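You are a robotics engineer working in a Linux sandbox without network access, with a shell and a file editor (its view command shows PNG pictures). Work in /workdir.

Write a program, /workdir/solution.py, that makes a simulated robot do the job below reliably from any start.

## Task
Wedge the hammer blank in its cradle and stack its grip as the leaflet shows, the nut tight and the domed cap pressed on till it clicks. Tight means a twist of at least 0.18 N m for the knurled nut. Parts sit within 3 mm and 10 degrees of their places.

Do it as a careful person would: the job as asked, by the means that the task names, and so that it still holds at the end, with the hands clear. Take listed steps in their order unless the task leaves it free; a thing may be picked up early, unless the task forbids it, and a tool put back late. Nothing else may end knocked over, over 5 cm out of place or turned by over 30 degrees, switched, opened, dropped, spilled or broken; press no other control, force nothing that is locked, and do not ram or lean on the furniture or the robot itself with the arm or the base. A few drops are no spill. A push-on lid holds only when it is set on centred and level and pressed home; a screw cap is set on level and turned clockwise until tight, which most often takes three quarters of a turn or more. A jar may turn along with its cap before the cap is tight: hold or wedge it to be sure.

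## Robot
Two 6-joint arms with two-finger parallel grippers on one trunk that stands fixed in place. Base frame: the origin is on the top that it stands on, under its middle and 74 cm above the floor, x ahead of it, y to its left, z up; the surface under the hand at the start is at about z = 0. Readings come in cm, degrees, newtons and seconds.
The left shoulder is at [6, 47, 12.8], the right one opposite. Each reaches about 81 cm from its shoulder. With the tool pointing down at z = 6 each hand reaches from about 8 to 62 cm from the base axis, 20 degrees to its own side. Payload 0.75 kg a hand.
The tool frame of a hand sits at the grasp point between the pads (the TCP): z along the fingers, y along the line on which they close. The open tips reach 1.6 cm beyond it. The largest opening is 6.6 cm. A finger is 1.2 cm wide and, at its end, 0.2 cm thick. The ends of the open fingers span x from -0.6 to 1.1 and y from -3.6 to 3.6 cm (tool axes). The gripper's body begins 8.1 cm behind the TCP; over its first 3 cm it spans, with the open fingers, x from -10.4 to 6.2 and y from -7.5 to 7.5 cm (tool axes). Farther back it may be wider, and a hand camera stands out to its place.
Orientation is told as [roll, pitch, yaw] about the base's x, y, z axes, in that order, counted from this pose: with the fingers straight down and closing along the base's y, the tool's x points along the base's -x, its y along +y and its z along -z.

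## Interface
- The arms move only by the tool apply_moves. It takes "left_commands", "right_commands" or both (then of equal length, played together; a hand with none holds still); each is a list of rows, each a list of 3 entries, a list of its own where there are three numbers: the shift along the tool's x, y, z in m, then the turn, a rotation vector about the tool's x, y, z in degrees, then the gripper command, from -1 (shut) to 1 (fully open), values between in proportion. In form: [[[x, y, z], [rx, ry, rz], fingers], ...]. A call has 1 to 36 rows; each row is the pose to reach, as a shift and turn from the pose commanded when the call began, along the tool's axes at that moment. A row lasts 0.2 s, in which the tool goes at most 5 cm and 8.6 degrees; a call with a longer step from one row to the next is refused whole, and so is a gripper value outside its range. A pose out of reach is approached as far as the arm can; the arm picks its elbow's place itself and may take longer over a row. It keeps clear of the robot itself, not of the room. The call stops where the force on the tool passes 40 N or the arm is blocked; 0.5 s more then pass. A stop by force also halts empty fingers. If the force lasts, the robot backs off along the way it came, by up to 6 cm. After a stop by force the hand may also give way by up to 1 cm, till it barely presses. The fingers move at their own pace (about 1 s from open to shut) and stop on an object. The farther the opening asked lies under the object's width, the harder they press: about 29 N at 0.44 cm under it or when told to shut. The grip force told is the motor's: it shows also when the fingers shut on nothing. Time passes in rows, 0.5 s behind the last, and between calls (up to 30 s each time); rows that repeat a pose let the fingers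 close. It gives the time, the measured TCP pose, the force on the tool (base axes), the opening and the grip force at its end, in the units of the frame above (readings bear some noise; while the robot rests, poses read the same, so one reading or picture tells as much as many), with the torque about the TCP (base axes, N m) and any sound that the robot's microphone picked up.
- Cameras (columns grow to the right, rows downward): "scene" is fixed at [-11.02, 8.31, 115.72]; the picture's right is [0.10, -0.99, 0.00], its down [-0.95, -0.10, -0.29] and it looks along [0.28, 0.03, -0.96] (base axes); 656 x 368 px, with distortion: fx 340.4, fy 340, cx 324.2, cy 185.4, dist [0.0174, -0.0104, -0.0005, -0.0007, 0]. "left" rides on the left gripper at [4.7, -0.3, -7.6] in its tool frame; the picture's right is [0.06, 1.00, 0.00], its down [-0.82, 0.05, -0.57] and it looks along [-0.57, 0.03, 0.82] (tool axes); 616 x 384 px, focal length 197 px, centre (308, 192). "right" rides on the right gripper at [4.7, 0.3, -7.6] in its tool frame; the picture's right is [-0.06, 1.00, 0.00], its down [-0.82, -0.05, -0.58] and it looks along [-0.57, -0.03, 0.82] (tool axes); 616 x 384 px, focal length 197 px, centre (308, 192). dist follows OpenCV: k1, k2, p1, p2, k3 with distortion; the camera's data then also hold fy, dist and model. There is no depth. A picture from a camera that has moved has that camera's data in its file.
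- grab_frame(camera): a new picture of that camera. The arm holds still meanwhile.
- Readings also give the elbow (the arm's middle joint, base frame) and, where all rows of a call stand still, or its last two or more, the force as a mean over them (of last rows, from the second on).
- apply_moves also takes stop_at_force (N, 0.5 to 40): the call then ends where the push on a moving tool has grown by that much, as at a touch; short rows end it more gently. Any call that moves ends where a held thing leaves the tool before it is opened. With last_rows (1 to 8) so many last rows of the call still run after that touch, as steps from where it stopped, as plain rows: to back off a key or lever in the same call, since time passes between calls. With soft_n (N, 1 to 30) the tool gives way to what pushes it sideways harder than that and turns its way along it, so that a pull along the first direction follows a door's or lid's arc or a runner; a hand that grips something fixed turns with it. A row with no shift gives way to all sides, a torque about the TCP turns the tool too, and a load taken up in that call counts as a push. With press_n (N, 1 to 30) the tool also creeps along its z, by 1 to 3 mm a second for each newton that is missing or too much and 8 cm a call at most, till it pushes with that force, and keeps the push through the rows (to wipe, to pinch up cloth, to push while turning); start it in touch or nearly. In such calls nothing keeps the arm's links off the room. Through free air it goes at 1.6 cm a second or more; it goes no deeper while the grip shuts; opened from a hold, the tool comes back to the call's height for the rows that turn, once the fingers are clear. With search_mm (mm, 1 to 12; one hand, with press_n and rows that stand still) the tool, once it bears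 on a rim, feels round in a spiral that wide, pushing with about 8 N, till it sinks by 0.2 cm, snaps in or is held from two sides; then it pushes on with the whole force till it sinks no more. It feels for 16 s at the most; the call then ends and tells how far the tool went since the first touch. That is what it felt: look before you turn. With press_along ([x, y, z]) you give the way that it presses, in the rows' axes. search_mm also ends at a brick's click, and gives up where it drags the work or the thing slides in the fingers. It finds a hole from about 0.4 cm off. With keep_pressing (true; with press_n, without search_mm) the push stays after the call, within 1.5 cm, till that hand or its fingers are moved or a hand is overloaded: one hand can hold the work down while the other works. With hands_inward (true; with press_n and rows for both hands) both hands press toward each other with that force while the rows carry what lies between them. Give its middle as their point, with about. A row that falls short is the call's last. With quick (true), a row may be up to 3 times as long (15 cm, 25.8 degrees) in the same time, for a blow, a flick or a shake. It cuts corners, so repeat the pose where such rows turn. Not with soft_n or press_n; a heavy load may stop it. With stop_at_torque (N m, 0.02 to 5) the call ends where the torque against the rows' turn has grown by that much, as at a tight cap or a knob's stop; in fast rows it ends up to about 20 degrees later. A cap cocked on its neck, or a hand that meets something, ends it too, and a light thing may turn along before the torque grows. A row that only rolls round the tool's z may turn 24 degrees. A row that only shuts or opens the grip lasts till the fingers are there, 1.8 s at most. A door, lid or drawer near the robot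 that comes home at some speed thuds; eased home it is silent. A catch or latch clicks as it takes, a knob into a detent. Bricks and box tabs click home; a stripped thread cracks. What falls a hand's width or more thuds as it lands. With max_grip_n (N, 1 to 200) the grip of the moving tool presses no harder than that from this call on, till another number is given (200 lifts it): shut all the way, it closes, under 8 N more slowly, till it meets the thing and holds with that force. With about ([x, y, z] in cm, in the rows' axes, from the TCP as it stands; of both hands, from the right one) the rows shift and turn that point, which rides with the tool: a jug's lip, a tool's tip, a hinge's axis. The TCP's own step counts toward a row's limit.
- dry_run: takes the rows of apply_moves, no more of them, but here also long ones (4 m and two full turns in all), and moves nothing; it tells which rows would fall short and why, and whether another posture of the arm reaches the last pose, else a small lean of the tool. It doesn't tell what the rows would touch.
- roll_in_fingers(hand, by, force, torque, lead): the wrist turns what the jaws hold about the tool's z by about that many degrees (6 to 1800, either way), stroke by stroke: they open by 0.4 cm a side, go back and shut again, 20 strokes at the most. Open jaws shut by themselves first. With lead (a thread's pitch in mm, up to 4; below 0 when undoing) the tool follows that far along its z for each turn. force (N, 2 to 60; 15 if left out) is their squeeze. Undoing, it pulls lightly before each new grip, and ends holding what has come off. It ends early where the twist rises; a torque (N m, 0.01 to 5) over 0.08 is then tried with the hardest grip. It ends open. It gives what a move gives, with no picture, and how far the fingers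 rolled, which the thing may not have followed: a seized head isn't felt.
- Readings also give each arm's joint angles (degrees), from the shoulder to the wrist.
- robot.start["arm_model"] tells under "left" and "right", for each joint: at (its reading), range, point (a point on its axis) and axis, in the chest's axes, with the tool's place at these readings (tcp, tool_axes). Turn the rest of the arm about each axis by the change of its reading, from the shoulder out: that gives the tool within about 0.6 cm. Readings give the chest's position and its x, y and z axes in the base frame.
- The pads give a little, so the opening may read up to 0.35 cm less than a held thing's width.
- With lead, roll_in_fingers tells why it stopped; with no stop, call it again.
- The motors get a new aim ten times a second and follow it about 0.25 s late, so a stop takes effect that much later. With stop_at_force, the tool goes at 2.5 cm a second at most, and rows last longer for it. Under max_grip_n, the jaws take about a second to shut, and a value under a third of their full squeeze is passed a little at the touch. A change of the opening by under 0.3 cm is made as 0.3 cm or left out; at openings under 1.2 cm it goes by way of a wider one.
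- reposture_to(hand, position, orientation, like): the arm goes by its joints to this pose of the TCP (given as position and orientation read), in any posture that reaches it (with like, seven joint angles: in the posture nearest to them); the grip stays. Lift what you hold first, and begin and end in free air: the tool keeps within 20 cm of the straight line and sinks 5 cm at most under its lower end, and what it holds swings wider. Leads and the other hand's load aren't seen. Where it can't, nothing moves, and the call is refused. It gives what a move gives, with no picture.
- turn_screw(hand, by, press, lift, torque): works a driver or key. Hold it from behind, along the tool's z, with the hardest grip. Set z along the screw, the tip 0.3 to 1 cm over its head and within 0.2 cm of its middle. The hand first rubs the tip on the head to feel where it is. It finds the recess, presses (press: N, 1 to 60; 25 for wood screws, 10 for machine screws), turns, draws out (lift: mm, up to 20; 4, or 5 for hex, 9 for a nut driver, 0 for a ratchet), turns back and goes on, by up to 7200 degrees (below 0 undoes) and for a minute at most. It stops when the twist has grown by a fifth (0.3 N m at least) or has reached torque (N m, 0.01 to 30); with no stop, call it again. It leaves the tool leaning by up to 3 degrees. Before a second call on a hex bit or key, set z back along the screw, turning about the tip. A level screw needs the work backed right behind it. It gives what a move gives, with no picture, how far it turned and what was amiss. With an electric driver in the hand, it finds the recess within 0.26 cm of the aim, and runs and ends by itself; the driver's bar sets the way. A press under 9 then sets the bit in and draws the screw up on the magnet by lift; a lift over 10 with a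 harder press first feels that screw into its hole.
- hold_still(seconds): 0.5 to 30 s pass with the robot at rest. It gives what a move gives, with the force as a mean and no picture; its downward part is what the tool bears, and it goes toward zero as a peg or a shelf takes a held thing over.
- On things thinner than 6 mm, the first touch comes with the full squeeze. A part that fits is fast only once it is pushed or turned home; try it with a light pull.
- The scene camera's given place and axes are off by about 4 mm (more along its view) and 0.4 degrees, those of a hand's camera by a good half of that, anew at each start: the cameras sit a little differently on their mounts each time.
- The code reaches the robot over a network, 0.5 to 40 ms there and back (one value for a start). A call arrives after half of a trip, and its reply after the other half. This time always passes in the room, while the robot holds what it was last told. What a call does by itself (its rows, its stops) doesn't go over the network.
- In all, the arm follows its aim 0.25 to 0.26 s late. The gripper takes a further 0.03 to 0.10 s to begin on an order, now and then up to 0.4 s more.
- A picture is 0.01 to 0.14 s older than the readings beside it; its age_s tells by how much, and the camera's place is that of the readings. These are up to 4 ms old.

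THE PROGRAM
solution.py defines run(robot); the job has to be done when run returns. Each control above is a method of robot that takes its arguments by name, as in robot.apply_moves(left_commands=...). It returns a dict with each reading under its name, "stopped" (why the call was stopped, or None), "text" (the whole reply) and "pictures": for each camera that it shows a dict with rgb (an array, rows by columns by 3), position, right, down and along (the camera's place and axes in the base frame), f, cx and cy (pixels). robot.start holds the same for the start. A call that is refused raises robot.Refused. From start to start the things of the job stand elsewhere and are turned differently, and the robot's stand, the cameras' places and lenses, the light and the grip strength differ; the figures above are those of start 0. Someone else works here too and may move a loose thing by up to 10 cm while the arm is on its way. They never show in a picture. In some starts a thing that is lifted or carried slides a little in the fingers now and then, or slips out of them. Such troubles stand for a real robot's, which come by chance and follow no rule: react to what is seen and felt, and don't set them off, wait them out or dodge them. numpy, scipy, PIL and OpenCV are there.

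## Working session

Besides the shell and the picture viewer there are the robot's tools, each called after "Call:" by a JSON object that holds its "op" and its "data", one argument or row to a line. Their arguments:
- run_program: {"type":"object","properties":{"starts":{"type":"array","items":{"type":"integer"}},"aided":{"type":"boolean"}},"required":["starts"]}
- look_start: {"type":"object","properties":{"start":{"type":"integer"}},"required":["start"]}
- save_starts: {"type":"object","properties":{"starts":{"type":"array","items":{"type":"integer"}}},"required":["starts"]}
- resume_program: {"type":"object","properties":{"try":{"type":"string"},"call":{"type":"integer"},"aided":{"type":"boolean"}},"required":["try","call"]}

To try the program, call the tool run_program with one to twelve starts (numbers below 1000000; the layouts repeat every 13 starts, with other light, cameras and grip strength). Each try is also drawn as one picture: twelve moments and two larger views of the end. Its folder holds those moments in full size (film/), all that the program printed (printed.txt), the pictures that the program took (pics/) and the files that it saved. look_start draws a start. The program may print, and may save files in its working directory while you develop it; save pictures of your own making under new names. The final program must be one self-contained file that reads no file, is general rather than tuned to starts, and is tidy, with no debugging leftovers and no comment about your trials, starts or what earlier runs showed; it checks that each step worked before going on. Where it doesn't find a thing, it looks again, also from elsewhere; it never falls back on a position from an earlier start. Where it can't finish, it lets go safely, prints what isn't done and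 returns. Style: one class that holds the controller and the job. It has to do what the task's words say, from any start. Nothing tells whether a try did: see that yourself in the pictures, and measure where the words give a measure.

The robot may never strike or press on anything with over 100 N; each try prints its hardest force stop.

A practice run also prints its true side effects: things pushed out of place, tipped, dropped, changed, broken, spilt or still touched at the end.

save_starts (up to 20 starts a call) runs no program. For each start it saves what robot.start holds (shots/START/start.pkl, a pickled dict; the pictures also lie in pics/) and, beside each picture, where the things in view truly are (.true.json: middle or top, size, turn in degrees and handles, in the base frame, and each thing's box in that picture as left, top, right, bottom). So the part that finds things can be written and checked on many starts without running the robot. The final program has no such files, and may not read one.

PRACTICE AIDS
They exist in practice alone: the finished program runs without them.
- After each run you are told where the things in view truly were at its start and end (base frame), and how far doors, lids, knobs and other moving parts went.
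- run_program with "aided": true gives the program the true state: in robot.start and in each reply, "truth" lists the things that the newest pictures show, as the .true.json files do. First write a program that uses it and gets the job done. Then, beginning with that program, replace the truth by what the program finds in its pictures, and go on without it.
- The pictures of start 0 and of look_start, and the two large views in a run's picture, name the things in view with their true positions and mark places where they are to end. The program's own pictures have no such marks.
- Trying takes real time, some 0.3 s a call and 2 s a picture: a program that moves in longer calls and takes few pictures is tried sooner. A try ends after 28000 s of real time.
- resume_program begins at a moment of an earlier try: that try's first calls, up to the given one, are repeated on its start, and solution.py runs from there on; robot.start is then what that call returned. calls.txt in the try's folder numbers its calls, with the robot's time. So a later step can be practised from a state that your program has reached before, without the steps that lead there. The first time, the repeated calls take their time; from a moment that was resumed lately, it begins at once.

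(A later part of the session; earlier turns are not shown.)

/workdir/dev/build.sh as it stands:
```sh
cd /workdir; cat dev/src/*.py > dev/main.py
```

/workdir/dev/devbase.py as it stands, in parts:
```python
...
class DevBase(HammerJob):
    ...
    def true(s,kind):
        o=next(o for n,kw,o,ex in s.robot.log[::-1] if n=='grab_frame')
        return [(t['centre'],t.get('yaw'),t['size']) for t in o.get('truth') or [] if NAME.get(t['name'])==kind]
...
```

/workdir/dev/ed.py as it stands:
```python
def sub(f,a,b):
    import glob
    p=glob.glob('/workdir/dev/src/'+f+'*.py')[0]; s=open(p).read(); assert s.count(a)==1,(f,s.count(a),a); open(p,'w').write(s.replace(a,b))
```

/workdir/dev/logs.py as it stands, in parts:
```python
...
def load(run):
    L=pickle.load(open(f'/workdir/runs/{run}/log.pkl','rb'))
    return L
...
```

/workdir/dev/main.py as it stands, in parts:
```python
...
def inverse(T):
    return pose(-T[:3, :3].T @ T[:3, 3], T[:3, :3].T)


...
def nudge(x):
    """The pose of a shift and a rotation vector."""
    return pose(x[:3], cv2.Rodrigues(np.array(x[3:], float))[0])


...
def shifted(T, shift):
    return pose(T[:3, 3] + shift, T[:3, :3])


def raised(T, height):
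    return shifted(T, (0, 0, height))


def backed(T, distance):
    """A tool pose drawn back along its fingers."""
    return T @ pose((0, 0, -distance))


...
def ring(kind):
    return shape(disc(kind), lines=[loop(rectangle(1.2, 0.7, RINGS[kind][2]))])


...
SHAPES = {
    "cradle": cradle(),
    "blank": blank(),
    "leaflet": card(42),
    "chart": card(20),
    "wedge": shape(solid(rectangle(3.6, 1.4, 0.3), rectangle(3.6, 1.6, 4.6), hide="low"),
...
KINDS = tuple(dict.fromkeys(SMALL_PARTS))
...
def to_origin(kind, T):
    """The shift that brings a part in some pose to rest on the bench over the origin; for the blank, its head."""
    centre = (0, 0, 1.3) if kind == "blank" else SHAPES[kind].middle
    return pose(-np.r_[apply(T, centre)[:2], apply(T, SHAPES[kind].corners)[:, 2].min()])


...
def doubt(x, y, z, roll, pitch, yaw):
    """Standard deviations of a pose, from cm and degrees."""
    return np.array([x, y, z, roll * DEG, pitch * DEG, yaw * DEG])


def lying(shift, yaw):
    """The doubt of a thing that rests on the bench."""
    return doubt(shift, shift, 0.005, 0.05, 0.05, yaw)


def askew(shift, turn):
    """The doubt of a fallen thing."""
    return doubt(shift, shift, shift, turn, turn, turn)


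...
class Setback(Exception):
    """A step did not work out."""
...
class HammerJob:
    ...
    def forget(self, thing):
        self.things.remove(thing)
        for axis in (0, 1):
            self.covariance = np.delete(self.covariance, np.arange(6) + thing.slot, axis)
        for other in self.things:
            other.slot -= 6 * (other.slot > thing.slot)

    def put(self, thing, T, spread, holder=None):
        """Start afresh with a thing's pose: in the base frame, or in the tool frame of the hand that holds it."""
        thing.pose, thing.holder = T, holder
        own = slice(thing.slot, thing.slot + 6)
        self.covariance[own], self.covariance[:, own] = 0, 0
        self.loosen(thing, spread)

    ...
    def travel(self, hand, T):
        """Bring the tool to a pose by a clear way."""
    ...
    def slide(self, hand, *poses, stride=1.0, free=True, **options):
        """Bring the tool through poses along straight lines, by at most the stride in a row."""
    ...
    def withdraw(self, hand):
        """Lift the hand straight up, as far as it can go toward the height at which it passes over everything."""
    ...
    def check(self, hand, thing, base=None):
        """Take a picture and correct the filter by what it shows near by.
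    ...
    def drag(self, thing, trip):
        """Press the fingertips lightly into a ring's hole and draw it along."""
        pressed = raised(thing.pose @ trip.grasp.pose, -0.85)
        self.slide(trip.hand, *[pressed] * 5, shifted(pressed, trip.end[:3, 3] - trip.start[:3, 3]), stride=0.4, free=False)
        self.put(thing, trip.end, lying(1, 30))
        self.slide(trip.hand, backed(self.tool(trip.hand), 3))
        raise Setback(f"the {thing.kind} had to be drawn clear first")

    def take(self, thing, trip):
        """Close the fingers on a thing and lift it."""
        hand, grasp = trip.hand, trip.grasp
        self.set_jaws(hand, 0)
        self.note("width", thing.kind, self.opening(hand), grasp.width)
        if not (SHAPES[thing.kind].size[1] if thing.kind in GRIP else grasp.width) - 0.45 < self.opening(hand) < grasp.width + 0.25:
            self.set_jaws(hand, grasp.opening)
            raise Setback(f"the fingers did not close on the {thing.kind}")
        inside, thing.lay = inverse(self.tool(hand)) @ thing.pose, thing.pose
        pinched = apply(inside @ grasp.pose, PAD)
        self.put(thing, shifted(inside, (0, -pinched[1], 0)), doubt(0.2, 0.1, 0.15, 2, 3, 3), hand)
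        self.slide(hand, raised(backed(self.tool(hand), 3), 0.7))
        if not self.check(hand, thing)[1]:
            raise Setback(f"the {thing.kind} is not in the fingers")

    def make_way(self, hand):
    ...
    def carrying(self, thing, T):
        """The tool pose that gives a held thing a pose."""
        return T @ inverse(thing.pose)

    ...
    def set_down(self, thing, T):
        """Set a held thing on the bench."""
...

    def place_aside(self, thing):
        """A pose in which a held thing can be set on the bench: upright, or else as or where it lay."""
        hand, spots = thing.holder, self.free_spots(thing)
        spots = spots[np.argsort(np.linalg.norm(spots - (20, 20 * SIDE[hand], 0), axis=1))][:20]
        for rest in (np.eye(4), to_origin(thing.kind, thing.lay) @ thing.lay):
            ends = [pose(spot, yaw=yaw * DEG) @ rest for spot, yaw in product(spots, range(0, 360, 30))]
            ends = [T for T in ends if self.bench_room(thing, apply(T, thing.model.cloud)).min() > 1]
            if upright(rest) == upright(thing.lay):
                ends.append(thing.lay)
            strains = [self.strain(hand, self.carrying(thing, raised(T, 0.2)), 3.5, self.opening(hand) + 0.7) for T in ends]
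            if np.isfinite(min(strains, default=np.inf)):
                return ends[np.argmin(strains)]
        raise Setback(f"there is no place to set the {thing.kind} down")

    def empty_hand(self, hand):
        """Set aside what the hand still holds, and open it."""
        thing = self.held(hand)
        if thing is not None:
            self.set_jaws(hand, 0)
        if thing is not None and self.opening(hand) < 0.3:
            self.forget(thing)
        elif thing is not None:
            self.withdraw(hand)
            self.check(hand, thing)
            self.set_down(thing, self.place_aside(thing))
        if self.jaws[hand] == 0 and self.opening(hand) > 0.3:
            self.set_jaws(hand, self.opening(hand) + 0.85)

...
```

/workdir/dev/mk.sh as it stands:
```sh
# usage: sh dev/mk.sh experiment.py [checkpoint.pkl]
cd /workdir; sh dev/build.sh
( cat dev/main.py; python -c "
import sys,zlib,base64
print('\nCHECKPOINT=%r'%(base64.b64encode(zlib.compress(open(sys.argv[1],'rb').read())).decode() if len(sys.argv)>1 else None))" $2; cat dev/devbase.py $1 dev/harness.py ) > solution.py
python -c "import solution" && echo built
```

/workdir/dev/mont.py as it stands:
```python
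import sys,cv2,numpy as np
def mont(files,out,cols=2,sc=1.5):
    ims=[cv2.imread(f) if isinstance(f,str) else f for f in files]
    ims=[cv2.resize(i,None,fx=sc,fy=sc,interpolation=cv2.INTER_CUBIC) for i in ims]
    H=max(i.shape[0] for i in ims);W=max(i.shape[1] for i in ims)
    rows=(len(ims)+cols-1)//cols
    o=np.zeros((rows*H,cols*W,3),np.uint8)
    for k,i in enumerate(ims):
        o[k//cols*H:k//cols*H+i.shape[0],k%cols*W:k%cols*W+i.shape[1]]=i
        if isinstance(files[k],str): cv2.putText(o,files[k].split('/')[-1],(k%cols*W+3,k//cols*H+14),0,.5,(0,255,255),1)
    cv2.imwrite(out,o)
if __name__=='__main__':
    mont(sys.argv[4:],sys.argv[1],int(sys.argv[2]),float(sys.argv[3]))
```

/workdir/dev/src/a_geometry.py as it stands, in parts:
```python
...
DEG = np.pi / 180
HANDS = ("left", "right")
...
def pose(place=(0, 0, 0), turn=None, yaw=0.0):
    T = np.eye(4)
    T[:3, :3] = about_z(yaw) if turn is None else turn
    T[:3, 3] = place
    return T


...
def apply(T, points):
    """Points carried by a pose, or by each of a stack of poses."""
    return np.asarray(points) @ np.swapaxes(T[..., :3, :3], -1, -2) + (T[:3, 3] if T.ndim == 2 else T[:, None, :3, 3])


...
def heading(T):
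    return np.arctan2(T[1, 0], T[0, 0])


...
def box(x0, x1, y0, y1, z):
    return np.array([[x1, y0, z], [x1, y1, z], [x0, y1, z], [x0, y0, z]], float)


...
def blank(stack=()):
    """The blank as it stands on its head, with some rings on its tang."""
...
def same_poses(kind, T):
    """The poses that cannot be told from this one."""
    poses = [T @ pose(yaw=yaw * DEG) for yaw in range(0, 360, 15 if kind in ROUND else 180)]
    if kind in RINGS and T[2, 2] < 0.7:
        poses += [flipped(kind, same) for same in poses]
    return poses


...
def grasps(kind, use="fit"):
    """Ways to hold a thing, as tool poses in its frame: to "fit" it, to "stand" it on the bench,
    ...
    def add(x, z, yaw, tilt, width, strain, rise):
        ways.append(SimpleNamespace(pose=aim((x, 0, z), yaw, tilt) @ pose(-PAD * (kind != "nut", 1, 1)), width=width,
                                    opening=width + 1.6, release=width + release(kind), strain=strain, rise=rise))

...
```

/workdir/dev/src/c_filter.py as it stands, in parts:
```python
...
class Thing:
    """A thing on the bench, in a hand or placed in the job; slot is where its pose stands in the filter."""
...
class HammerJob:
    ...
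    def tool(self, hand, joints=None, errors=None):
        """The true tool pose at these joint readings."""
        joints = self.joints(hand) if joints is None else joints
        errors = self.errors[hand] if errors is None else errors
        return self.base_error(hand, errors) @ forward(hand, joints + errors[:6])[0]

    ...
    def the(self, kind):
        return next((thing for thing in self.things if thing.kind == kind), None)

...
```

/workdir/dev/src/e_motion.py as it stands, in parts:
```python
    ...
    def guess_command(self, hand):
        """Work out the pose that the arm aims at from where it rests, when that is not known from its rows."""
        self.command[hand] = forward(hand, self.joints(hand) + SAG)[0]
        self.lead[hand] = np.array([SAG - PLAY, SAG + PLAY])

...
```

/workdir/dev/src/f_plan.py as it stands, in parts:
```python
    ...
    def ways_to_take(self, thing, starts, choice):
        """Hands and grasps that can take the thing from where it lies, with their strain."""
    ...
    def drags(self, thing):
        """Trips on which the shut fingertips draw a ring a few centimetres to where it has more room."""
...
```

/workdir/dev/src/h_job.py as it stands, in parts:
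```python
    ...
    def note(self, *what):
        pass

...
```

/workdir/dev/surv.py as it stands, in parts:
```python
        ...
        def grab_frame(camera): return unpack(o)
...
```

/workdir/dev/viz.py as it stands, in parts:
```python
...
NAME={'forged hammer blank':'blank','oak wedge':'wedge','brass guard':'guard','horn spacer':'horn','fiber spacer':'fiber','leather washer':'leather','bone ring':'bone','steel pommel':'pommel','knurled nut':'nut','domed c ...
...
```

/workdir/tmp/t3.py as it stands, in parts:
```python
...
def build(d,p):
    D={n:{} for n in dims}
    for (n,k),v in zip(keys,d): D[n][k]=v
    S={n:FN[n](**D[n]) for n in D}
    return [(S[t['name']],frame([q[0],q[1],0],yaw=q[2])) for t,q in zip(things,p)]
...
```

```bash
cd /workdir && cat dev/devbase.py dev/harness.py dev/cpat.py dev/logs.py | cut -c1-260
```

```text
import pickle, base64, zlib, copy
np.set_printoptions(precision=2,suppress=True,linewidth=200)
NAME={'forged hammer blank':'blank','oak wedge':'wedge','brass guard':'guard','horn spacer':'horn','fiber spacer':'fiber','leather washer':'leather','bone ring':'bone','steel pommel':'pommel','knurled nut':'nut','domed cap':'cap','leaflet':'leaflet','grip char
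def truth_pose(t):
    k=NAME[t['name']]; c=np.array(t['centre'],float); y=t['yaw']*DEG
    if k in CARDS: return pose((c[0],c[1],0),yaw=y+np.pi/2)@pose((-9.65,0,0))
    return pose((c[0],c[1],0),yaw=y)
class DevBase(HammerJob):
    base_call=0
    def ncall(s): return len(s.robot.log)-1+s.base_call
    def note(s,*w):
        if w[0]=='SETBACK' and not isinstance(w[1],Setback):
            if isinstance(w[1],SystemError): raise w[1]
            w=('BUG',_tb.format_exc()); print('BUG')
        with open('notes.txt','a') as f: print(s.ncall(),'%.0fs'%s.reply['time'],*[('%.2f'%x if isinstance(x,float) else x) for x in w],file=f)
    def note_fit(s,v,t,f):
        s.note('  fit',t.kind,*(('none',) if f is None else (float(f.match),f.count,'%.0f'%f.surprise,f.moved[:3],f.moved[3:]/DEG)))
    def state(s):
        return dict(errors=copy.deepcopy(s.errors),things=[(t.kind,t.pose.copy(),t.holder,t.placed) for t in s.things],stack=s.stack,command=dict(s.command),lead=copy.deepcopy(s.lead),mount=s.mount)
    def checkpoint(s,name):
        d={k:v for k,v in s.__dict__.items() if k not in('robot','reply','views','close_views','survey','left0','empty_hand')}; d['close_views']=[]; d['things']=[dict(t.__dict__,model=None) for t in s.things]; d['base_call']=s.ncall()
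        pickle.dump(d,open(f'cp_{name}_{s.ncall()}.pkl','wb')); s.note('CHECKPOINT',name)
    def restore(s,blob):
        s.came={h:[] for h in HANDS}; s.setbacks=0; s.threaded=False; s.__dict__.update(pickle.loads(zlib.decompress(base64.b64decode(blob)))); D=s.things; s.things=[]
        for d in D:
            t=Thing(d['kind'],d['pose']); t.__dict__.update(d,model=blank(s.stack) if t.kind=='blank' else t.model); s.things.append(t)
    def __init__(s,robot):
        global CHECKPOINT
        if 'MANY' in globals():
            r=robot.start; s.number=min(MANY,key=lambda k:abs(MANY[k][0]-r['time'])*.2+np.linalg.norm(np.r_[r['left_position'],r['right_position']]-MANY[k][1])); CHECKPOINT=MANY[s.number][2]; print('start',s.number)
        if CHECKPOINT: s.robot=robot; s.reply=robot.start; s.restore(CHECKPOINT)
        else: super().__init__(robot)
    def truths(s):
        T={}
        for n,kw,o,ex in s.robot.log:
            for t in o.get('truth') or []: T[(t['name'],tuple(np.round(t['centre'])))]=t
        return list(T.values())
    def note_found(s):
        s.note('FOUND',' '.join('%s%s(%.1f,%.1f)'%(t.kind,'*'*int(t.placed),*t.pose[:2,3]) for t in s.things), 'MISSING', len(s.todo)-sum(t.kind in s.todo for t in s.things))
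    def step(s):
        s.checkpoint('%02d%s'%(15-len(s.todo),s.todo[0])); super().step()
    def true(s,kind):
        o=next(o for n,kw,o,ex in s.robot.log[::-1] if n=='grab_frame')
        return [(t['centre'],t.get('yaw'),t['size']) for t in o.get('truth') or [] if NAME.get(t['name'])==kind]
    def extra(s):
        return [l for l in s.reply['text'].split('\n') if not l.startswith(('left_','right_','chest','time','truth','left joints','right joints'))]


# ---- development harness (not part of the final program) ----
import pickle as _pk, traceback as _tb, time as _tm
class _Rec:
    def __init__(s, robot):
        s._r = robot; s.start = robot.start; s.Refused = robot.Refused; s.log = [('start', {}, s._pack(robot.start), {})]; s.job = None
    def _pack(s, o):
        d = dict(o)
        d['pictures'] = {c: dict(p, rgb=cv2.imencode('.png', p['rgb'])[1]) for c, p in o.get('pictures', {}).items()}
        return d
    def __getattr__(s, name):
        def call(**kw):
            extra = s.job.state() if s.job is not None and hasattr(s.job, 'state') else {}
            try:
                o = getattr(s._r, name)(**kw)
            except s.Refused as e:
                s.log.append((name, kw, {'refused': str(e)}, extra)); print('REFUSED', name, e); raise
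            s.log.append((name, kw, s._pack(o), extra))
            return o
        return call
def run(robot):
    rec = _Rec(robot); t = _tm.time()
    try:
        rec.job = Dev(rec); rec.job.main()
    except Exception:
        open('notes.txt','a').write('CRASH '+_tb.format_exc()); print('CRASH',_tb.format_exc().split('\n')[-2])
    finally:
        print('calls', len(rec.log) - 1, 'real', round(_tm.time() - t), 'cpu', round(_tm.process_time()))
        _pk.dump(rec.log, open('log.pkl', 'wb'))
# usage: cpat.py RUN CALL  -> tmp/cp.pkl : checkpoint from the last one before CALL plus the logged state after CALL
import sys,glob,re;sys.path.insert(0,'/workdir/dev')
from viz import *
run,c=sys.argv[1],int(sys.argv[2])
f=max((f for f in glob.glob(f'/workdir/runs/{run}/cp_*.pkl') if int(f.split('_')[-1][:-4])<=c),key=lambda f:int(f.split('_')[-1][:-4]))
d=pickle.load(open(f,'rb')); L=load(run); ex=L[c+1][3]
d.update(errors=ex['errors'],command=ex['command'],lead=ex['lead'],base_call=c)
old=d['things']; d['things']=[]
P=np.zeros((36+6*len(ex['things']),)*2); P[:36,:36]=d['covariance'][:36,:36]*0.5
for n,(k,T,hd,b) in enumerate(ex['things']):
    t=Thing(k,T,36+6*n); t.holder,t.placed=hd,b; t.lay=next((o['pose'] for o in old if o['kind']==k),T)
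    P[t.slot:t.slot+6,t.slot:t.slot+6]=np.diag((doubt(.05,.05,.05,.3,.3,.5))**2)
    d['things'].append(dict(t.__dict__,model=None))
d['covariance']=P
for h in HANDS:
    kw=next((kw for n,kw,o,e in L[c::-1] if n=='apply_moves' and h+'_commands' in kw),None)
    if kw: d['jaws'][h]=(kw[h+'_commands'][-1][2]+1)*OPEN/2
pickle.dump(d,open('/workdir/tmp/cp.pkl','wb')); print(f,[(t['kind'],t['holder']) for t in d['things'] if t['holder']],d['jaws'])
import pickle,cv2,glob,numpy as np
def load(run):
    L=pickle.load(open(f'/workdir/runs/{run}/log.pkl','rb'))
    return L
def unpack(o):
    o=dict(o); o['pictures']={c:dict(p,rgb=cv2.imdecode(p['rgb'],1)) for c,p in o.get('pictures',{}).items()}; return o
def shots(run):
    out=[];last=None
    for i,(n,kw,o,ex) in enumerate(load(run)):
        if 'left_position' in o: last=o
        if n=='grab_frame':
            c=kw['camera']; out.append(dict(i=i,cam=c,pic=unpack(o)['pictures'][c],rd=last,truth=o.get('truth'),ex=ex))
    return out
```

```bash
cd /workdir && cat > tmp/t110.py <<'E'
import sys;sys.path.insert(0,'/workdir/dev')
from viz import *
import re,os
for run in sys.argv[1:]:
    if not os.path.exists(f'runs/{run}/log.pkl'): print(run,'no log'); continue
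    N=open(f'runs/{run}/notes.txt').read().split('\n'); L=load(run)
    base=int(N[0].split()[0]) if 'CHECKPOINT' in N[0] or 'start138' in run and run.startswith('054') else 0
    base=0 if len(L)>int(N[-2].split()[0]) else int(N[-2].split()[0])-(len(L)-2)
    for n in N:
        if 'drawn clear' in n:
            c=int(n.split()[0])-base; kind=re.search(r'the (\w+) had',n)[1]
            nm,kw,o,ex=L[c-1]; hand=[k for k in kw if k.endswith('commands')][0][:-9]
            j=HammerJob.__new__(HammerJob); j.errors=ex['errors']
            j.reply=next(L[k][2] for k in range(c-2,-1,-1) if 'left_position' in L[k][2]); A=j.tool(hand)
            j.reply=o; B=j.tool(hand)
            R=min((T for k,T,h,b in ex['things'] if k==kind),key=lambda T:np.linalg.norm(T[:3,3]-A[:3,3]))
            tip=apply(B,box(-0.15,0.85,-0.2,0.2,1.6))
            rel=R[:3,:3].T@A[:3,:3]
            after=None
            for nm2,kw2,o2,ex2 in L[c:c+40]:
                t=[t for t in o2.get('truth') or [] if NAME.get(t['name'])==kind and np.linalg.norm(np.array(t['centre'])-B[:3,3])<12]
                if t: after=t[0]; break
            print(run,c+base,kind,'ring',R[:3,3],'up %.2f'%R[2,2],'x in ring',rel[:,0],'z',rel[:,2],'tip z',tip[:,2].min().round(2),'tip end',tip.mean(0),'after',after and (after['centre'],after['yaw']),'yaw0 %.0f'%(heading(R)/DEG),'F',o[hand+'_wrist_force'])
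E
python tmp/t110.py 038_start50 042_start79 042_start86 047_start112 049_start125 051_start138 054_start138 056_start149
```

```text
038_start50 122 guard ring [6.32 1.69 0.  ] up 1.00 x in ring [-0.84 -0.41 -0.35] z [ 0.13  0.48 -0.87] tip z 0.46 tip end [ 9.61 -3.93  0.71] after ([9.6, -4.3, 0.4], 58.0) yaw0 59 F [2.1, 4.5, 2.9]
042_start79 409 fiber ring [ 24.66 -27.01   1.22] up 0.01 x in ring [ 0.95 -0.32  0.02] z [-0.27 -0.84 -0.47] tip z 1.83 tip end [ 21.74 -32.96   2.11] after ([24.9, -26.7, 0.4], 156.0) yaw0 156 F [1.2, 1.6, -3.0]
042_start86 110 guard ring [  0.88 -34.8    0.  ] up 1.00 x in ring [ 0.88 -0.48 -0.  ] z [-0.34 -0.62 -0.71] tip z 0.66 tip end [  6.24 -30.58   0.81] after ([4.3, -31.5, 0.4], -125.0) yaw0 41 F [-2.5, 1.6, 10.9]
047_start112 96 guard ring [  1.13 -34.62  -0.  ] up 1.00 x in ring [ 0.88 -0.48 -0.  ] z [-0.34 -0.62 -0.71] tip z 0.58 tip end [  6.23 -30.85   0.73] after ([5.5, -30.7, 0.4], -145.0) yaw0 42 F [-2.7, -6.9, 8.8]
049_start125 93 guard ring [  1.09 -34.72  -0.  ] up 1.00 x in ring [ 0.88 -0.48  0.  ] z [-0.34 -0.62 -0.71] tip z 0.55 tip end [  6.09 -30.77   0.7 ] after ([5.5, -30.4, 0.4], -144.0) yaw0 42 F [-4.2, -0.3, 7.7]
051_start138 112 guard ring [  1.19 -34.61  -0.  ] up 1.00 x in ring [ 0.9  -0.44  0.  ] z [-0.31 -0.63 -0.71] tip z 0.24 tip end [  6.5  -30.47   0.39] after ([0.4, -34.6, 0.4], -140.0) yaw0 41 F [-0.4, -1.6, -1.2]
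051_start138 150 guard ring [  1.03 -34.57  -0.  ] up 1.00 x in ring [-0.89  0.46 -0.  ] z [-0.33 -0.62 -0.71] tip z 0.64 tip end [  6.24 -30.7    0.79] after ([3.8, -32.3, 0.4], -128.0) yaw0 41 F [-2.0, -4.1, 7.1]
051_start138 226 guard ring [  3.7  -34.68  -0.  ] up 1.00 x in ring [-0.33  0.94 -0.  ] z [-0.66 -0.23 -0.71] tip z 0.23 tip end [  7.21 -28.95   0.38] after ([3.1, -34.8, 0.4], -97.0) yaw0 84 F [-1.2, 2.0, -2.2]
051_start138 264 guard ring [  3.84 -34.67  -0.  ] up 1.00 x in ring [ 0.32 -0.95 -0.  ] z [-0.67 -0.22 -0.71] tip z 0.21 tip end [  7.39 -28.96   0.35] after ([3.1, -34.7, 0.4], -96.0) yaw0 84 F [0.3, -0.2, -1.7]
051_start138 302 guard ring [  3.76 -34.68  -0.  ] up 1.00 x in ring [-0.31  0.95  0.01] z [-0.67 -0.22 -0.71] tip z 0.15 tip end [  7.27 -29.01   0.29] after ([3.5, -34.7, 0.4], -89.0) yaw0 84 F [0.7, -0.3, -2.6]
054_start138 112 guard ring [  1.17 -34.62  -0.  ] up 1.00 x in ring [ 0.9  -0.45 -0.  ] z [-0.32 -0.63 -0.71] tip z 0.51 tip end [  6.16 -30.89   0.66] after ([5.4, -30.7, 0.4], -145.0) yaw0 41 F [-4.0, -1.8, 13.1]
056_start149 518 nut ring [ 9.13 -1.14  0.  ] up 1.00 x in ring [-0.91 -0.38  0.19] z [-0.1  -0.24 -0.97] tip z 0.95 tip end [9.72 4.72 1.09] after ([9.8, 5.1, 0.6], -41.0) yaw0 -7 F [-0.6, -5.0, 5.6]
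```

```bash
cd /workdir && cp solution.py tmp/final_062.py && cp -r dev/src tmp/src_062 && cat > dev/e32.py <<'E'
class Dev(DevBase):
    def step(s):
        if s.todo[0]=='horn' or s.setbacks>1: raise SystemError('enough')
        super().step()
    def main(s):
        try: s.run()
        except SystemError: pass
        s.note('END',s.todo); s.robot.grab_frame(camera='scene')
E
sh dev/mk.sh dev/e32.py
```

```text
built
```

Call:
{"op": "run_program", "data": {
  "starts": [166],
  "aided": true
}}

```text
start 166: the program ran to its end; ended at 276 s after 139 calls; force stops 0; side effects: none; picture: runs/063_start166/film.png
truly, at the start (base frame, cm): forged hammer blank middle [24.4, 27.1, 9.4], turned -100.0 degrees; oak wedge middle [21.5, -14.3, 2.3], turned -120.0 degrees; brass guard middle [-0.9, -35.3, 0.4], turned -134.0 degrees; horn spacer middle [12.1, 10.1, 0.5], turned -104.0 degrees; fiber spacer middle [25.8, -21.8, 0.4], turned -63.0 degrees; leather washer middle [15.6, 30.6, 0.6], turned -119.0 degrees; leather washer middle [1.7, -15.6, 0.6], turned -71.0 degrees; leather washer middle [21.4, -37.6, 0.6], turned -94.0 degrees; leather washer middle [19.0, 11.1, 0.6], turned -97.0 degrees; fiber spacer middle [8.7, 20.3, 0.4], turned -51.0 degrees; horn spacer middle [8.5, -26.9, 0.5], turned -88.0 degrees; steel pommel middle [17.3, 23.6, 0.5], turned -82.0 degrees; knurled nut middle [19.8, -23.9, 0.6], turned -86.0 degrees; domed cap middle [25.8, -27.0, 0.8], turned -61.0 degrees; mug middle [49.0, -49.5, 4.8], turned -99.0 degrees; grip chart middle [39.6, -21.7, 13.3], turned -93.0 degrees
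truly, at the end (base frame, cm): forged hammer blank middle [18.0, -1.9, 10.2], turned -90.0 degrees; oak wedge middle [20.1, -2.0, 3.1], turned 90.0 degrees; brass guard middle [17.9, -2.0, 6.7], turned -90.0 degrees; horn spacer middle [12.1, 10.1, 0.5], turned -104.0 degrees; fiber spacer middle [25.8, -21.8, 0.4], turned -63.0 degrees; leather washer middle [15.6, 30.6, 0.6], turned -119.0 degrees; leather washer middle [1.7, -15.6, 0.6], turned -71.0 degrees; bone ring middle [-2.4, 13.8, 0.6], turned -104.0 degrees; leather washer middle [21.4, -37.6, 0.6], turned -94.0 degrees; leather washer middle [19.0, 11.1, 0.6], turned -97.0 degrees; fiber spacer middle [8.7, 20.3, 0.4], turned -51.0 degrees; horn spacer middle [8.5, -26.9, 0.5], turned -88.0 degrees; steel pommel middle [17.3, 23.6, 0.5], turned -82.0 degrees; knurled nut middle [19.8, -23.9, 0.6], turned -86.0 degrees; domed cap middle [25.8, -27.0, 0.8], turned -61.0 degrees; leaflet middle [39.1, 14.0, 13.3], turned -89.0 degrees
Setback: enough.
calls 139 real 205 cpu 44
```

```bash
cd /workdir && cat > tmp/t111.py <<'E'
import sys;sys.path.insert(0,'/workdir/dev')
from viz import *
import glob,pickle
def job_at(run,name):
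    f=sorted(glob.glob(f'runs/{run}/cp_{name}_*.pkl'),key=lambda f:int(f.split('_')[-1][:-4]))[0]; d=pickle.load(open(f,'rb')); L=load(run)
    j=HammerJob.__new__(HammerJob); j.came={h:[] for h in HANDS}; j.setbacks=0; j.__dict__.update(d); j.things=[]
    for x in d['things']:
        t=Thing(x['kind'],x['pose']); t.__dict__.update(x,model=blank(j.stack) if t.kind=='blank' else t.model); j.things.append(t)
    j.reply=next(L[k][2] for k in range(d['base_call'],-1,-1) if 'left_position' in L[k][2])
    return j
if __name__=='__main__':
  for run in sys.argv[1:]:
    j=job_at(run,'02guard'); g=j.the('guard'); T=j.drags(g)
    print(run,g.pose[:2,3],'%.0f'%(heading(g.pose)/DEG),len(T))
    seen=set()
    for t in T:
        if id(t.grasp) in seen: continue
        seen.add(id(t.grasp)); x=t.grasp.pose[:3,0]; th=np.degrees(np.arctan2(abs(x[1]),abs(x[0])))
        if len(seen)<9: print('   %.2f'%t.strain,'theta %.0f'%th,'x',x,'z',t.grasp.pose[:3,2],'shift',(t.end-t.start)[:2,3])
    takes=j.ways_to_take(g,same_poses('guard',g.pose),grasps('guard','stand')); print('   takes',[round(w.strain,1) for w in takes[:5]])
E
python tmp/t111.py 063_start166 042_start86 047_start112 051_start138 038_start50
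```

```text
063_start166 [ -0.39 -35.3 ] 52 239
   -0.73 theta 22 x [-0.93  0.37 -0.  ] z [-0.18 -0.46 -0.87] shift [1.22 6.89]
   -0.73 theta 22 x [ 0.93 -0.37  0.  ] z [-0.18 -0.46 -0.87] shift [1.22 6.89]
   -0.71 theta 7 x [-0.99  0.11 -0.  ] z [-0.06 -0.5  -0.87] shift [1.22 6.89]
   -0.71 theta 37 x [ 0.8 -0.6  0. ] z [-0.3  -0.4  -0.87] shift [1.22 6.89]
   -0.70 theta 7 x [ 0.99 -0.11  0.  ] z [-0.06 -0.5  -0.87] shift [1.22 6.89]
   -0.68 theta 37 x [-0.8  0.6 -0. ] z [-0.3  -0.4  -0.87] shift [1.22 6.89]
   -0.68 theta 47 x [ 0.63 -0.69  0.35] z [-0.06 -0.5  -0.87] shift [1.22 6.89]
   -0.67 theta 62 x [ 0.43 -0.83  0.35] z [-0.18 -0.46 -0.87] shift [1.22 6.89]
   takes [np.float64(1.5), np.float64(1.5), np.float64(1.6), np.float64(3.3), np.float64(5.5)]
042_start86 [  0.95 -34.8 ] 43 233
   -0.07 theta 28 x [-0.88  0.48 -0.  ] z [-0.34 -0.62 -0.71] shift [5.36 4.5 ]
   -0.04 theta 28 x [ 0.88 -0.48  0.  ] z [-0.34 -0.62 -0.71] shift [5.36 4.5 ]
   2.20 theta 13 x [-0.97  0.23 -0.  ] z [-0.16 -0.69 -0.71] shift [5.36 4.5 ]
   2.78 theta 13 x [ 0.97 -0.23  0.  ] z [-0.16 -0.69 -0.71] shift [5.36 4.5 ]
   3.90 theta 38 x [ 0.68 -0.54 -0.5 ] z [-0.68 -0.2  -0.71] shift [5.36 4.5 ]
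   4.01 theta 38 x [-0.68  0.54  0.5 ] z [-0.68 -0.2  -0.71] shift [5.36 4.5 ]
   4.15 theta 43 x [ 0.73 -0.69  0.  ] z [-0.49 -0.51 -0.71] shift [5.36 4.5 ]
   4.19 theta 19 x [-0.82  0.28 -0.5 ] z [ 0.2  -0.68 -0.71] shift [5.36 4.5 ]
   takes [np.float64(4.2), np.float64(5.3), np.float64(5.7)]
047_start112 [  1.14 -34.59] 44 234
   -0.14 theta 29 x [-0.88  0.48 -0.  ] z [-0.34 -0.62 -0.71] shift [5.36 4.5 ]
   -0.12 theta 29 x [ 0.88 -0.48  0.  ] z [-0.34 -0.62 -0.71] shift [5.36 4.5 ]
   -0.06 theta 14 x [-0.97  0.24 -0.  ] z [-0.17 -0.69 -0.71] shift [5.36 4.5 ]
   2.30 theta 14 x [ 0.97 -0.24  0.  ] z [-0.17 -0.69 -0.71] shift [5.36 4.5 ]
   3.43 theta 39 x [ 0.68 -0.54 -0.5 ] z [-0.68 -0.2  -0.71] shift [5.36 4.5 ]
   3.55 theta 39 x [-0.68  0.54  0.5 ] z [-0.68 -0.2  -0.71] shift [5.36 4.5 ]
   3.68 theta 44 x [ 0.72 -0.69  0.  ] z [-0.49 -0.51 -0.71] shift [5.36 4.5 ]
   3.82 theta 24 x [-0.79  0.35  0.5 ] z [-0.61 -0.37 -0.71] shift [5.36 4.5 ]
   takes [np.float64(4.1), np.float64(5.2), np.float64(5.7)]
051_start138 [  1.18 -34.65] 41 229
   2.07 theta 26 x [-0.9   0.44 -0.  ] z [-0.31 -0.63 -0.71] shift [5.36 4.5 ]
   2.30 theta 26 x [ 0.9  -0.44  0.  ] z [-0.31 -0.63 -0.71] shift [5.36 4.5 ]
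   2.72 theta 11 x [-0.98  0.2  -0.  ] z [-0.14 -0.69 -0.71] shift [5.36 4.5 ]
   3.31 theta 11 x [ 0.98 -0.2   0.  ] z [-0.14 -0.69 -0.71] shift [5.36 4.5 ]
   4.23 theta 36 x [ 0.7  -0.51 -0.5 ] z [-0.67 -0.23 -0.71] shift [5.36 4.5 ]
   4.23 theta 36 x [-0.7   0.51  0.5 ] z [-0.67 -0.23 -0.71] shift [5.36 4.5 ]
   4.54 theta 41 x [ 0.75 -0.66  0.  ] z [-0.47 -0.53 -0.71] shift [5.36 4.5 ]
   4.70 theta 21 x [-0.81  0.31  0.5 ] z [-0.59 -0.39 -0.71] shift [5.36 4.5 ]
   takes [np.float64(3.3), np.float64(5.6), np.float64(5.8)]
038_start50 [6.38 1.62] 63 65
   -0.77 theta 23 x [0.86 0.36 0.35] z [ 0.16  0.47 -0.87] shift [ 3.5  -6.06]
   -0.30 theta 72 x [-0.22 -0.67 -0.71] z [ 0.22  0.67 -0.71] shift [ 3.5  -6.06]
   -0.25 theta 2 x [0.87 0.03 0.5 ] z [ 0.39  0.59 -0.71] shift [ 3.5  -6.06]
   -0.20 theta 23 x [-0.86 -0.36 -0.35] z [ 0.16  0.47 -0.87] shift [ 1.22 -6.89]
   -0.11 theta 18 x [ 0.95 -0.31 -0.  ] z [ 0.22  0.67 -0.71] shift [ 3.5  -6.06]
   0.00 theta 46 x [-0.65 -0.67  0.35] z [-0.5   0.03 -0.87] shift [5.36 4.5 ]
   0.42 theta 87 x [-0.06 -1.    0.  ] z [-0.71  0.04 -0.71] shift [3.5  6.06]
   0.48 theta 3 x [-0.86  0.05  0.5 ] z [-0.5   0.03 -0.87] shift [3.5  6.06]
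   takes []
```

```bash
cd /workdir && python - <<'E'
import sys; sys.path.insert(0,'/workdir/dev')
from ed import sub
sub('g_','''        pressed = raised(thing.pose @ trip.grasp.pose, -0.85)
        self.slide(trip.hand, *[pressed] * 5, shifted(pressed, trip.end[:3, 3] - trip.start[:3, 3]), stride=0.4, free=False)
        self.put(thing, trip.end, lying(1, 30))
        self.slide(trip.hand, backed(self.tool(trip.hand), 3))
        raise Setback(f"the {thing.kind} had to be drawn clear first")
''','''        pressed = raised(thing.pose @ trip.grasp.pose, -0.85)
        self.slide(trip.hand, *[pressed] * 5, shifted(pressed, trip.end[:3, 3] - trip.start[:3, 3]), stride=0.4, free=False)
        self.slide(trip.hand, backed(self.tool(trip.hand), 3))
        self.put(thing, inverse(pressed) @ raised(thing.pose, -0.45), askew(0.25, 8), trip.hand)
        self.shed(thing)
        raise Setback(f"the {thing.kind} had to be drawn clear first")

    def shed(self, ring):
        """Look whether a ring clings to the fingertips, and lever it off by pressing its rim on the bench."""
        hand = ring.holder
        for tilt in (35, -35, 50, -50):
            if not self.check(hand, ring)[1]:
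                break
            self.note("clings", ring.pose[:3, 3], self.true(ring.kind))
            T = self.place_aside(ring, [nudge(doubt(0, 0, 0, 0, tilt, 0))])
            above = self.carrying(ring, raised(T, 3))
            self.withdraw(hand)
            self.travel(hand, above)
            self.slide(hand, raised(above, -3.9), above, stride=0.4, free=False)
        self.forget(ring)
''')
sub('g_','''    def place_aside(self, thing):
        """A pose in which a held thing can be set on the bench: upright, or else as or where it lay."""''','''    def place_aside(self, thing, attitudes):
        """A pose in which a held thing can be set on the bench, in the first of some attitudes that allows one."""''')
sub('g_','''        for rest in (np.eye(4), to_origin(thing.kind, thing.lay) @ thing.lay):
''','''        for rest in (to_origin(thing.kind, T) @ T for T in attitudes):
''')
sub('g_','self.set_down(thing, self.place_aside(thing))','self.set_down(thing, self.place_aside(thing, [np.eye(4), thing.lay]))')
E
grep -n "def place_aside" -A16 dev/src/g_handle.py; python - <<'E'
import sys; sys.path.insert(0,'/workdir/dev')
import subprocess; subprocess.run(['sh','dev/build.sh'])
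from main import *
for k in SHAPES:
    if k in KINDS or k=='blank': print(k, to_origin(k,np.eye(4))[:3,3])
E
```

```text
111:    def place_aside(self, thing, attitudes):
112-        """A pose in which a held thing can be set on the bench, in the first of some attitudes that allows one."""
113-        hand, spots = thing.holder, self.free_spots(thing)
114-        spots = spots[np.argsort(np.linalg.norm(spots - (20, 20 * SIDE[hand], 0), axis=1))][:20]
115-        for rest in (to_origin(thing.kind, T) @ T for T in attitudes):
116-            ends = [pose(spot, yaw=yaw * DEG) @ rest for spot, yaw in product(spots, range(0, 360, 30))]
117-            ends = [T for T in ends if self.bench_room(thing, apply(T, thing.model.cloud)).min() > 1]
118-            if upright(rest) == upright(thing.lay):
119-                ends.append(thing.lay)
120-            strains = [self.strain(hand, self.carrying(thing, raised(T, 0.2)), 3.5, self.opening(hand) + 0.7) for T in ends]
121-            if np.isfinite(min(strains, default=np.inf)):
122-                return ends[np.argmin(strains)]
123-        raise Setback(f"there is no place to set the {thing.kind} down")
124-
125-    def empty_hand(self, hand):
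126-        """Set aside what the hand still holds, and open it."""
127-        thing = self.held(hand)
blank [-0. -0. -0.]
wedge [-0. -0. -0.]
guard [-0. -0. -0.]
horn [-0. -0. -0.]
fiber [-0. -0. -0.]
leather [-0. -0. -0.]
bone [-0. -0. -0.]
pommel [-0. -0. -0.]
nut [-0.   -0.   -0.05]
cap [-0. -0. -0.]
```

```bash
cd /workdir && ls runs/063_start166/*.pkl && cat > dev/e33.py <<'E'
class Dev(DevBase):
    def step(s):
        if len(s.todo)<s.left0: raise SystemError('enough')
        super().step()
    def main(s):
        s.left0=len(s.todo); s.setbacks=1; s.base_call=119; hand='right'; s.jaws[hand]=0
        for h in HANDS: s.guess_command(h)
        g=s.the('guard'); T=backed(s.tool(hand),-3)
        tip=apply(T,box(-0.15,0.85,-0.2,0.2,1.6)); low=tip[tip[:,2]<tip[:,2].min()+0.08].mean(0)
        s.note('tip',low,T[:3,0],T[:3,2])
        s.put(g,inverse(T)@pose(low-(0,0,0.4),yaw=heading(g.pose)),askew(.25,8),hand)
        s.shed(g)
        s.note('END',s.true('guard')); s.robot.grab_frame(camera='scene')
E
sh dev/mk.sh dev/e33.py runs/063_start166/cp_02guard_*.pkl
```

```text
runs/063_start166/cp_00blank_29.pkl
runs/063_start166/cp_01wedge_50.pkl
runs/063_start166/cp_02guard_99.pkl
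runs/063_start166/log.pkl
built
```

Call:
{"op": "resume_program", "data": {
  "try": "062_start166",
  "call": 119,
  "aided": true
}}

```text
start 166: the program ran to its end; ended at 250 s after 6 calls; force stops 0; side effects: none; picture: runs/064_start166/film.png
truly, at the start (base frame, cm): forged hammer blank middle [24.4, 27.1, 9.4], turned -100.0 degrees; oak wedge middle [21.5, -14.3, 2.3], turned -120.0 degrees; brass guard middle [-0.9, -35.3, 0.4], turned -134.0 degrees; horn spacer middle [12.1, 10.1, 0.5], turned -104.0 degrees; fiber spacer middle [25.8, -21.8, 0.4], turned -63.0 degrees; leather washer middle [15.6, 30.6, 0.6], turned -119.0 degrees; leather washer middle [1.7, -15.6, 0.6], turned -71.0 degrees; leather washer middle [21.4, -37.6, 0.6], turned -94.0 degrees; leather washer middle [19.0, 11.1, 0.6], turned -97.0 degrees; fiber spacer middle [8.7, 20.3, 0.4], turned -51.0 degrees; horn spacer middle [8.5, -26.9, 0.5], turned -88.0 degrees; steel pommel middle [17.3, 23.6, 0.5], turned -82.0 degrees; knurled nut middle [19.8, -23.9, 0.6], turned -86.0 degrees; domed cap middle [25.8, -27.0, 0.8], turned -61.0 degrees; mug middle [49.0, -49.5, 4.8], turned -99.0 degrees; grip chart middle [39.6, -21.7, 13.3], turned -93.0 degrees
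truly, at the end (base frame, cm): forged hammer blank middle [17.9, -2.0, 10.2], turned -90.0 degrees; oak wedge middle [20.0, -1.9, 3.1], turned -90.0 degrees; brass guard middle [18.6, -17.8, 0.4], turned -24.0 degrees; horn spacer middle [12.1, 10.1, 0.5], turned -104.0 degrees; fiber spacer middle [25.8, -21.8, 0.4], turned -63.0 degrees; leather washer middle [15.6, 30.6, 0.6], turned -119.0 degrees; leather washer middle [1.7, -15.6, 0.6], turned -71.0 degrees; leather washer middle [21.4, -37.6, 0.6], turned -94.0 degrees; leather washer middle [19.0, 11.1, 0.6], turned -97.0 degrees; fiber spacer middle [8.7, 20.3, 0.4], turned -51.0 degrees; horn spacer middle [8.5, -26.9, 0.5], turned -88.0 degrees; steel pommel middle [17.3, 23.6, 0.5], turned -82.0 degrees; knurled nut middle [19.8, -23.9, 0.6], turned -86.0 degrees; domed cap middle [25.8, -27.0, 0.8], turned -61.0 degrees; grip chart middle [39.6, -21.7, 13.3], turned -93.0 degrees; leaflet middle [39.1, 14.0, 13.3], turned -89.0 degrees
calls 6 real 12 cpu 2
```

```bash
cd /workdir && cat runs/064_start166/notes.txt | cut -c1-220; python dev/pics.py 064_start166 2 1.3 all 1 5 2>&1 | tail -3; cat runs/064_start166/calls.txt | tail -8
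```

```text
119 233s tip [  0.59 -29.39   0.27] [-0.89 -0.45  0.01] [ 0.23 -0.47 -0.85]
120 233s   fit guard 0.75 61 4 [-0.03 -0.18 -0.14] [ -7.67   0.52 -11.91]
120 233s   fit cradle none
120 233s   fit horn none
120 233s   fit leather none
120 233s clings [0.3  0.33 2.14] [([-0.6, -27.9, 2.7], -135.0, [4.0, 3.0, 0.8])]
124 250s   fit guard 0.02 64 1 [-0.02  0.06  0.07] [-0.07  0.09 -0.37]
124 250s   fit cradle none
124 250s   fit horn none
124 250s   fit fiber 0.87 88 2 [0.   0.15 0.08] [0.03 0.06 0.14]
124 250s   fit leather none
124 250s   fit leather none
124 250s   fit nut 0.72 99 8 [-0.13  0.04  0.37] [-0.07 -0.07  0.88]
124 250s   fit cap none
124 250s END [([18.6, -17.8, 0.4], -24.0, [4.0, 3.0, 0.8])]
118 230.6 s apply_moves
119 232.7 s apply_moves
120 232.7 s grab_frame
121 237.7 s apply_moves
122 244.0 s apply_moves
123 249.7 s apply_moves
124 249.7 s grab_frame
125 249.9 s grab_frame
```

View /workdir/tmp/a.png

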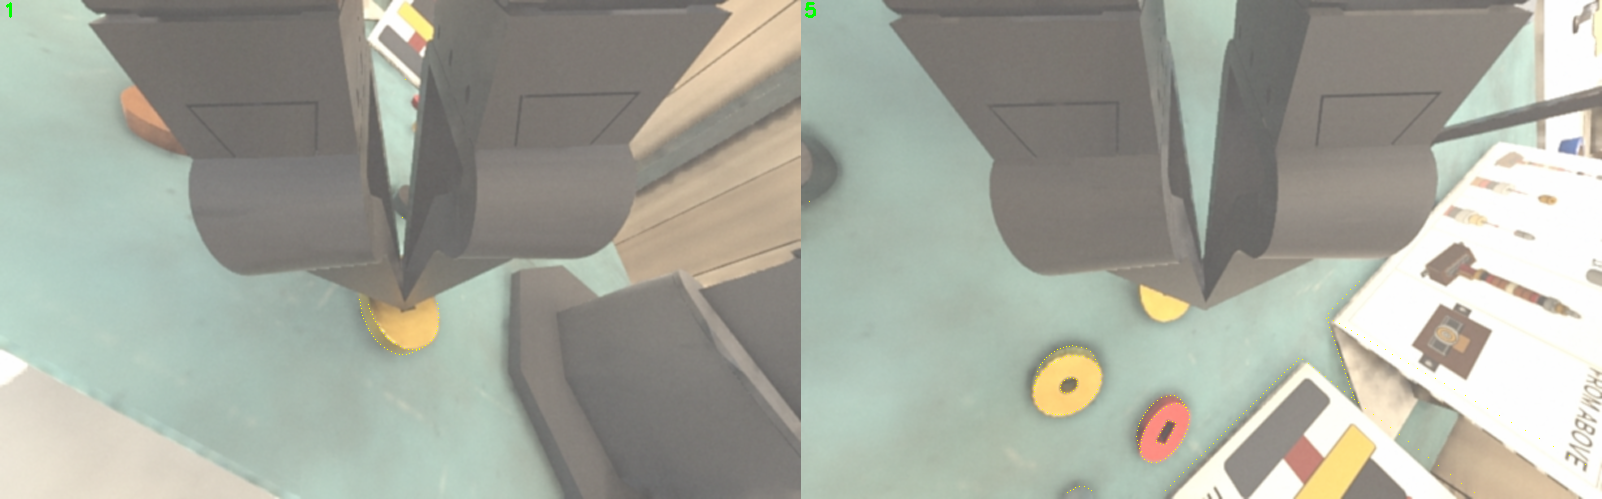

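```bash
cd /workdir && ls runs/047_start112/cp_02* && sh dev/mk.sh dev/one.py runs/047_start112/cp_02guard_*.pkl
```

```text
runs/047_start112/cp_02guard_125.pkl
runs/047_start112/cp_02guard_84.pkl
built
```

```bash
cd /workdir && sh dev/mk.sh dev/one.py runs/047_start112/cp_02guard_84.pkl
```

```text
built
```

Call:
{"op": "resume_program", "data": {
  "try": "047_start112",
  "call": 84,
  "aided": true
}}

```text
start 112: the program ran to its end; ended at 389 s after 91 calls; force stops 0; side effects: none; picture: runs/065_start112/film.png
truly, at the start (base frame, cm): forged hammer blank middle [25.5, 27.1, 9.4], turned -64.0 degrees; oak wedge middle [19.1, -13.4, 2.3], turned -57.0 degrees; brass guard middle [0.4, -34.7, 0.4], turned -140.0 degrees; horn spacer middle [3.1, 9.6, 0.5], turned -92.0 degrees; fiber spacer middle [6.6, -12.3, 0.4], turned -94.0 degrees; leather washer middle [-2.2, 33.1, 0.6], turned -116.0 degrees; leather washer middle [9.7, -18.9, 0.6], turned -78.0 degrees; leather washer middle [17.8, -25.1, 0.6], turned -82.0 degrees; leather washer middle [10.0, 16.0, 0.6], turned -80.0 degrees; fiber spacer middle [14.4, 33.2, 0.4], turned -83.0 degrees; horn spacer middle [-3.3, -11.7, 0.5], turned -71.0 degrees; steel pommel middle [9.5, 28.9, 0.5], turned -93.0 degrees; knurled nut middle [13.2, -13.3, 0.6], turned -77.0 degrees; domed cap middle [23.9, -21.9, 0.8], turned -102.0 degrees; mug middle [44.0, -44.5, 4.8], turned -99.0 degrees; grip chart middle [39.2, -24.1, 13.3], turned -88.0 degrees
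truly, at the end (base frame, cm): forged hammer blank middle [13.0, 3.0, 10.2], turned -90.0 degrees; oak wedge middle [15.1, 3.0, 3.1], turned 89.0 degrees; brass guard middle [13.0, 2.9, 6.7], turned 91.0 degrees; horn spacer middle [3.1, 9.6, 0.5], turned -92.0 degrees; fiber spacer middle [6.6, -12.3, 0.4], turned -94.0 degrees; leather washer middle [-2.2, 33.1, 0.6], turned -116.0 degrees; leather washer middle [9.7, -18.9, 0.6], turned -78.0 degrees; leather washer middle [17.8, -25.1, 0.6], turned -82.0 degrees; leather washer middle [10.0, 16.0, 0.6], turned -80.0 degrees; fiber spacer middle [14.4, 33.2, 0.4], turned -83.0 degrees; horn spacer middle [-3.3, -11.7, 0.5], turned -71.0 degrees; steel pommel middle [9.5, 28.9, 0.5], turned -93.0 degrees; knurled nut middle [13.2, -13.3, 0.6], turned -77.0 degrees; domed cap middle [23.9, -21.9, 0.8], turned -102.0 degrees; grip chart middle [39.2, -24.1, 13.3], turned -88.0 degrees; mug middle [44.0, -44.5, 4.8], turned -99.0 degrees
Setback: the guard had to be drawn clear first.
Setback: enough.
calls 91 real 165 cpu 64
```

```bash
cd /workdir && grep -v "fit [a-z]* none" runs/065_start112/notes.txt | head -30 | cut -c1-200
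```

```text
84 178s CHECKPOINT 02guard
87 184s trip guard right room -0.12
89 191s   fit guard 0.81 80 0 [-0.03 -0.04  0.01] [-0.03  0.02 -2.11]
89 191s recognise guard 6.04 [-0.91  5.93 -3.3  -2.31 -0.14 -0.38 -0.98  2.16 -0.71]
90 194s settle [-0.03  0.16  0.15] 0.75 [ 0.22 -0.62 -0.07 -0.1  -0.03  0.29]
91 195s settle [-0.06 -0.09 -0.13] 0.74 [-0.01  0.64 -0.08  0.19  0.11 -0.33]
92 195s   fit guard 0.79 69 1 [-0.04 -0.   -0.03] [-0.01  0.02 -0.26]
93 197s settle [ 0.    0.01 -0.03] 0.31 [ 0.   -0.01  0.03 -0.01 -0.13  0.29]
96 206s SLID guard 0.63 0.74 [-0.34 -1.05 -1.42] [  5.38   0.47 -17.91]
96 206s   fit guard 0.73 71 1 [-0.1  -0.16 -0.17] [-2.33  1.55 -3.16]
96 206s clings [ 0.5  -0.74  3.87] [([5.2, -30.7, 0.4], -145.0, [4.0, 3.0, 0.8])]
100 219s   fit guard 0.01 69 0 [-0.01 -0.02 -0.02] [ 0.05 -0.01  0.15]
100 219s   fit leather 0.80 27 5 [-0.11  0.04 -0.07] [ 0.08  0.07 -2.03]
100 219s SETBACK the guard had to be drawn clear first
110 241s   fit cradle 0.93 108 3 [ 0.    0.19 -0.01] [ 0.14  0.   -0.06]
112 245s   fit cradle 0.88 132 0 [-0.03 -0.01  0.04] [-0.02  0.07 -0.  ]
114 251s   fit cradle 0.93 107 0 [ 0.04  0.01 -0.01] [ 0.01 -0.    0.01]
116 254s   fit cradle 0.91 119 0 [ 0.01  0.02 -0.  ] [ 0.02 -0.02  0.02]
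118 256s   fit cradle 0.95 101 0 [-0.02  0.01  0.02] [ 0.01 -0.01  0.03]
118 256s   fit jaws 0.97 248 1 [-0.01  0.01  0.01] [ 0.03 -0.05 -0.06]
121 265s   fit cradle 0.90 142 0 [-0.02  0.01 -0.01] [ 0.    0.01 -0.01]
123 270s   fit cradle 0.92 132 0 [-0.03  0.01  0.02] [-0.    0.    0.01]
125 276s   fit cradle 0.93 143 0 [-0.    0.01  0.01] [ 0.02 -0.01  0.  ]
127 279s   fit cradle 0.88 135 0 [-0.02 -0.04  0.01] [-0.03 -0.01 -0.04]
129 281s   fit cradle 0.93 108 0 [-0.    0.   -0.02] [ 0.    0.02 -0.01]
129 281s   fit jaws 0.96 244 0 [ 0.  0. -0.] [ 0.03 -0.02  0.06]
130 286s lean 965.36 1063.82 [0. 0. 0. 0. 0. 0.]
130 286s seat guard [-6.55 -2.36 -1.5  -0.48 -1.88 -1.47 -1.04 -2.5  -1.34 -1.3  -0.75 -1.38]
130 286s cradle top guard 0.59 [15.65  2.71  5.02] -0.34
130 286s spot [ 13.8 -13.2   0. ] 0.33258626 3 [ 0.24  4.98 -0.88 -0.29  1.03 -0.26 -0.6   6.73 -4.06]
```

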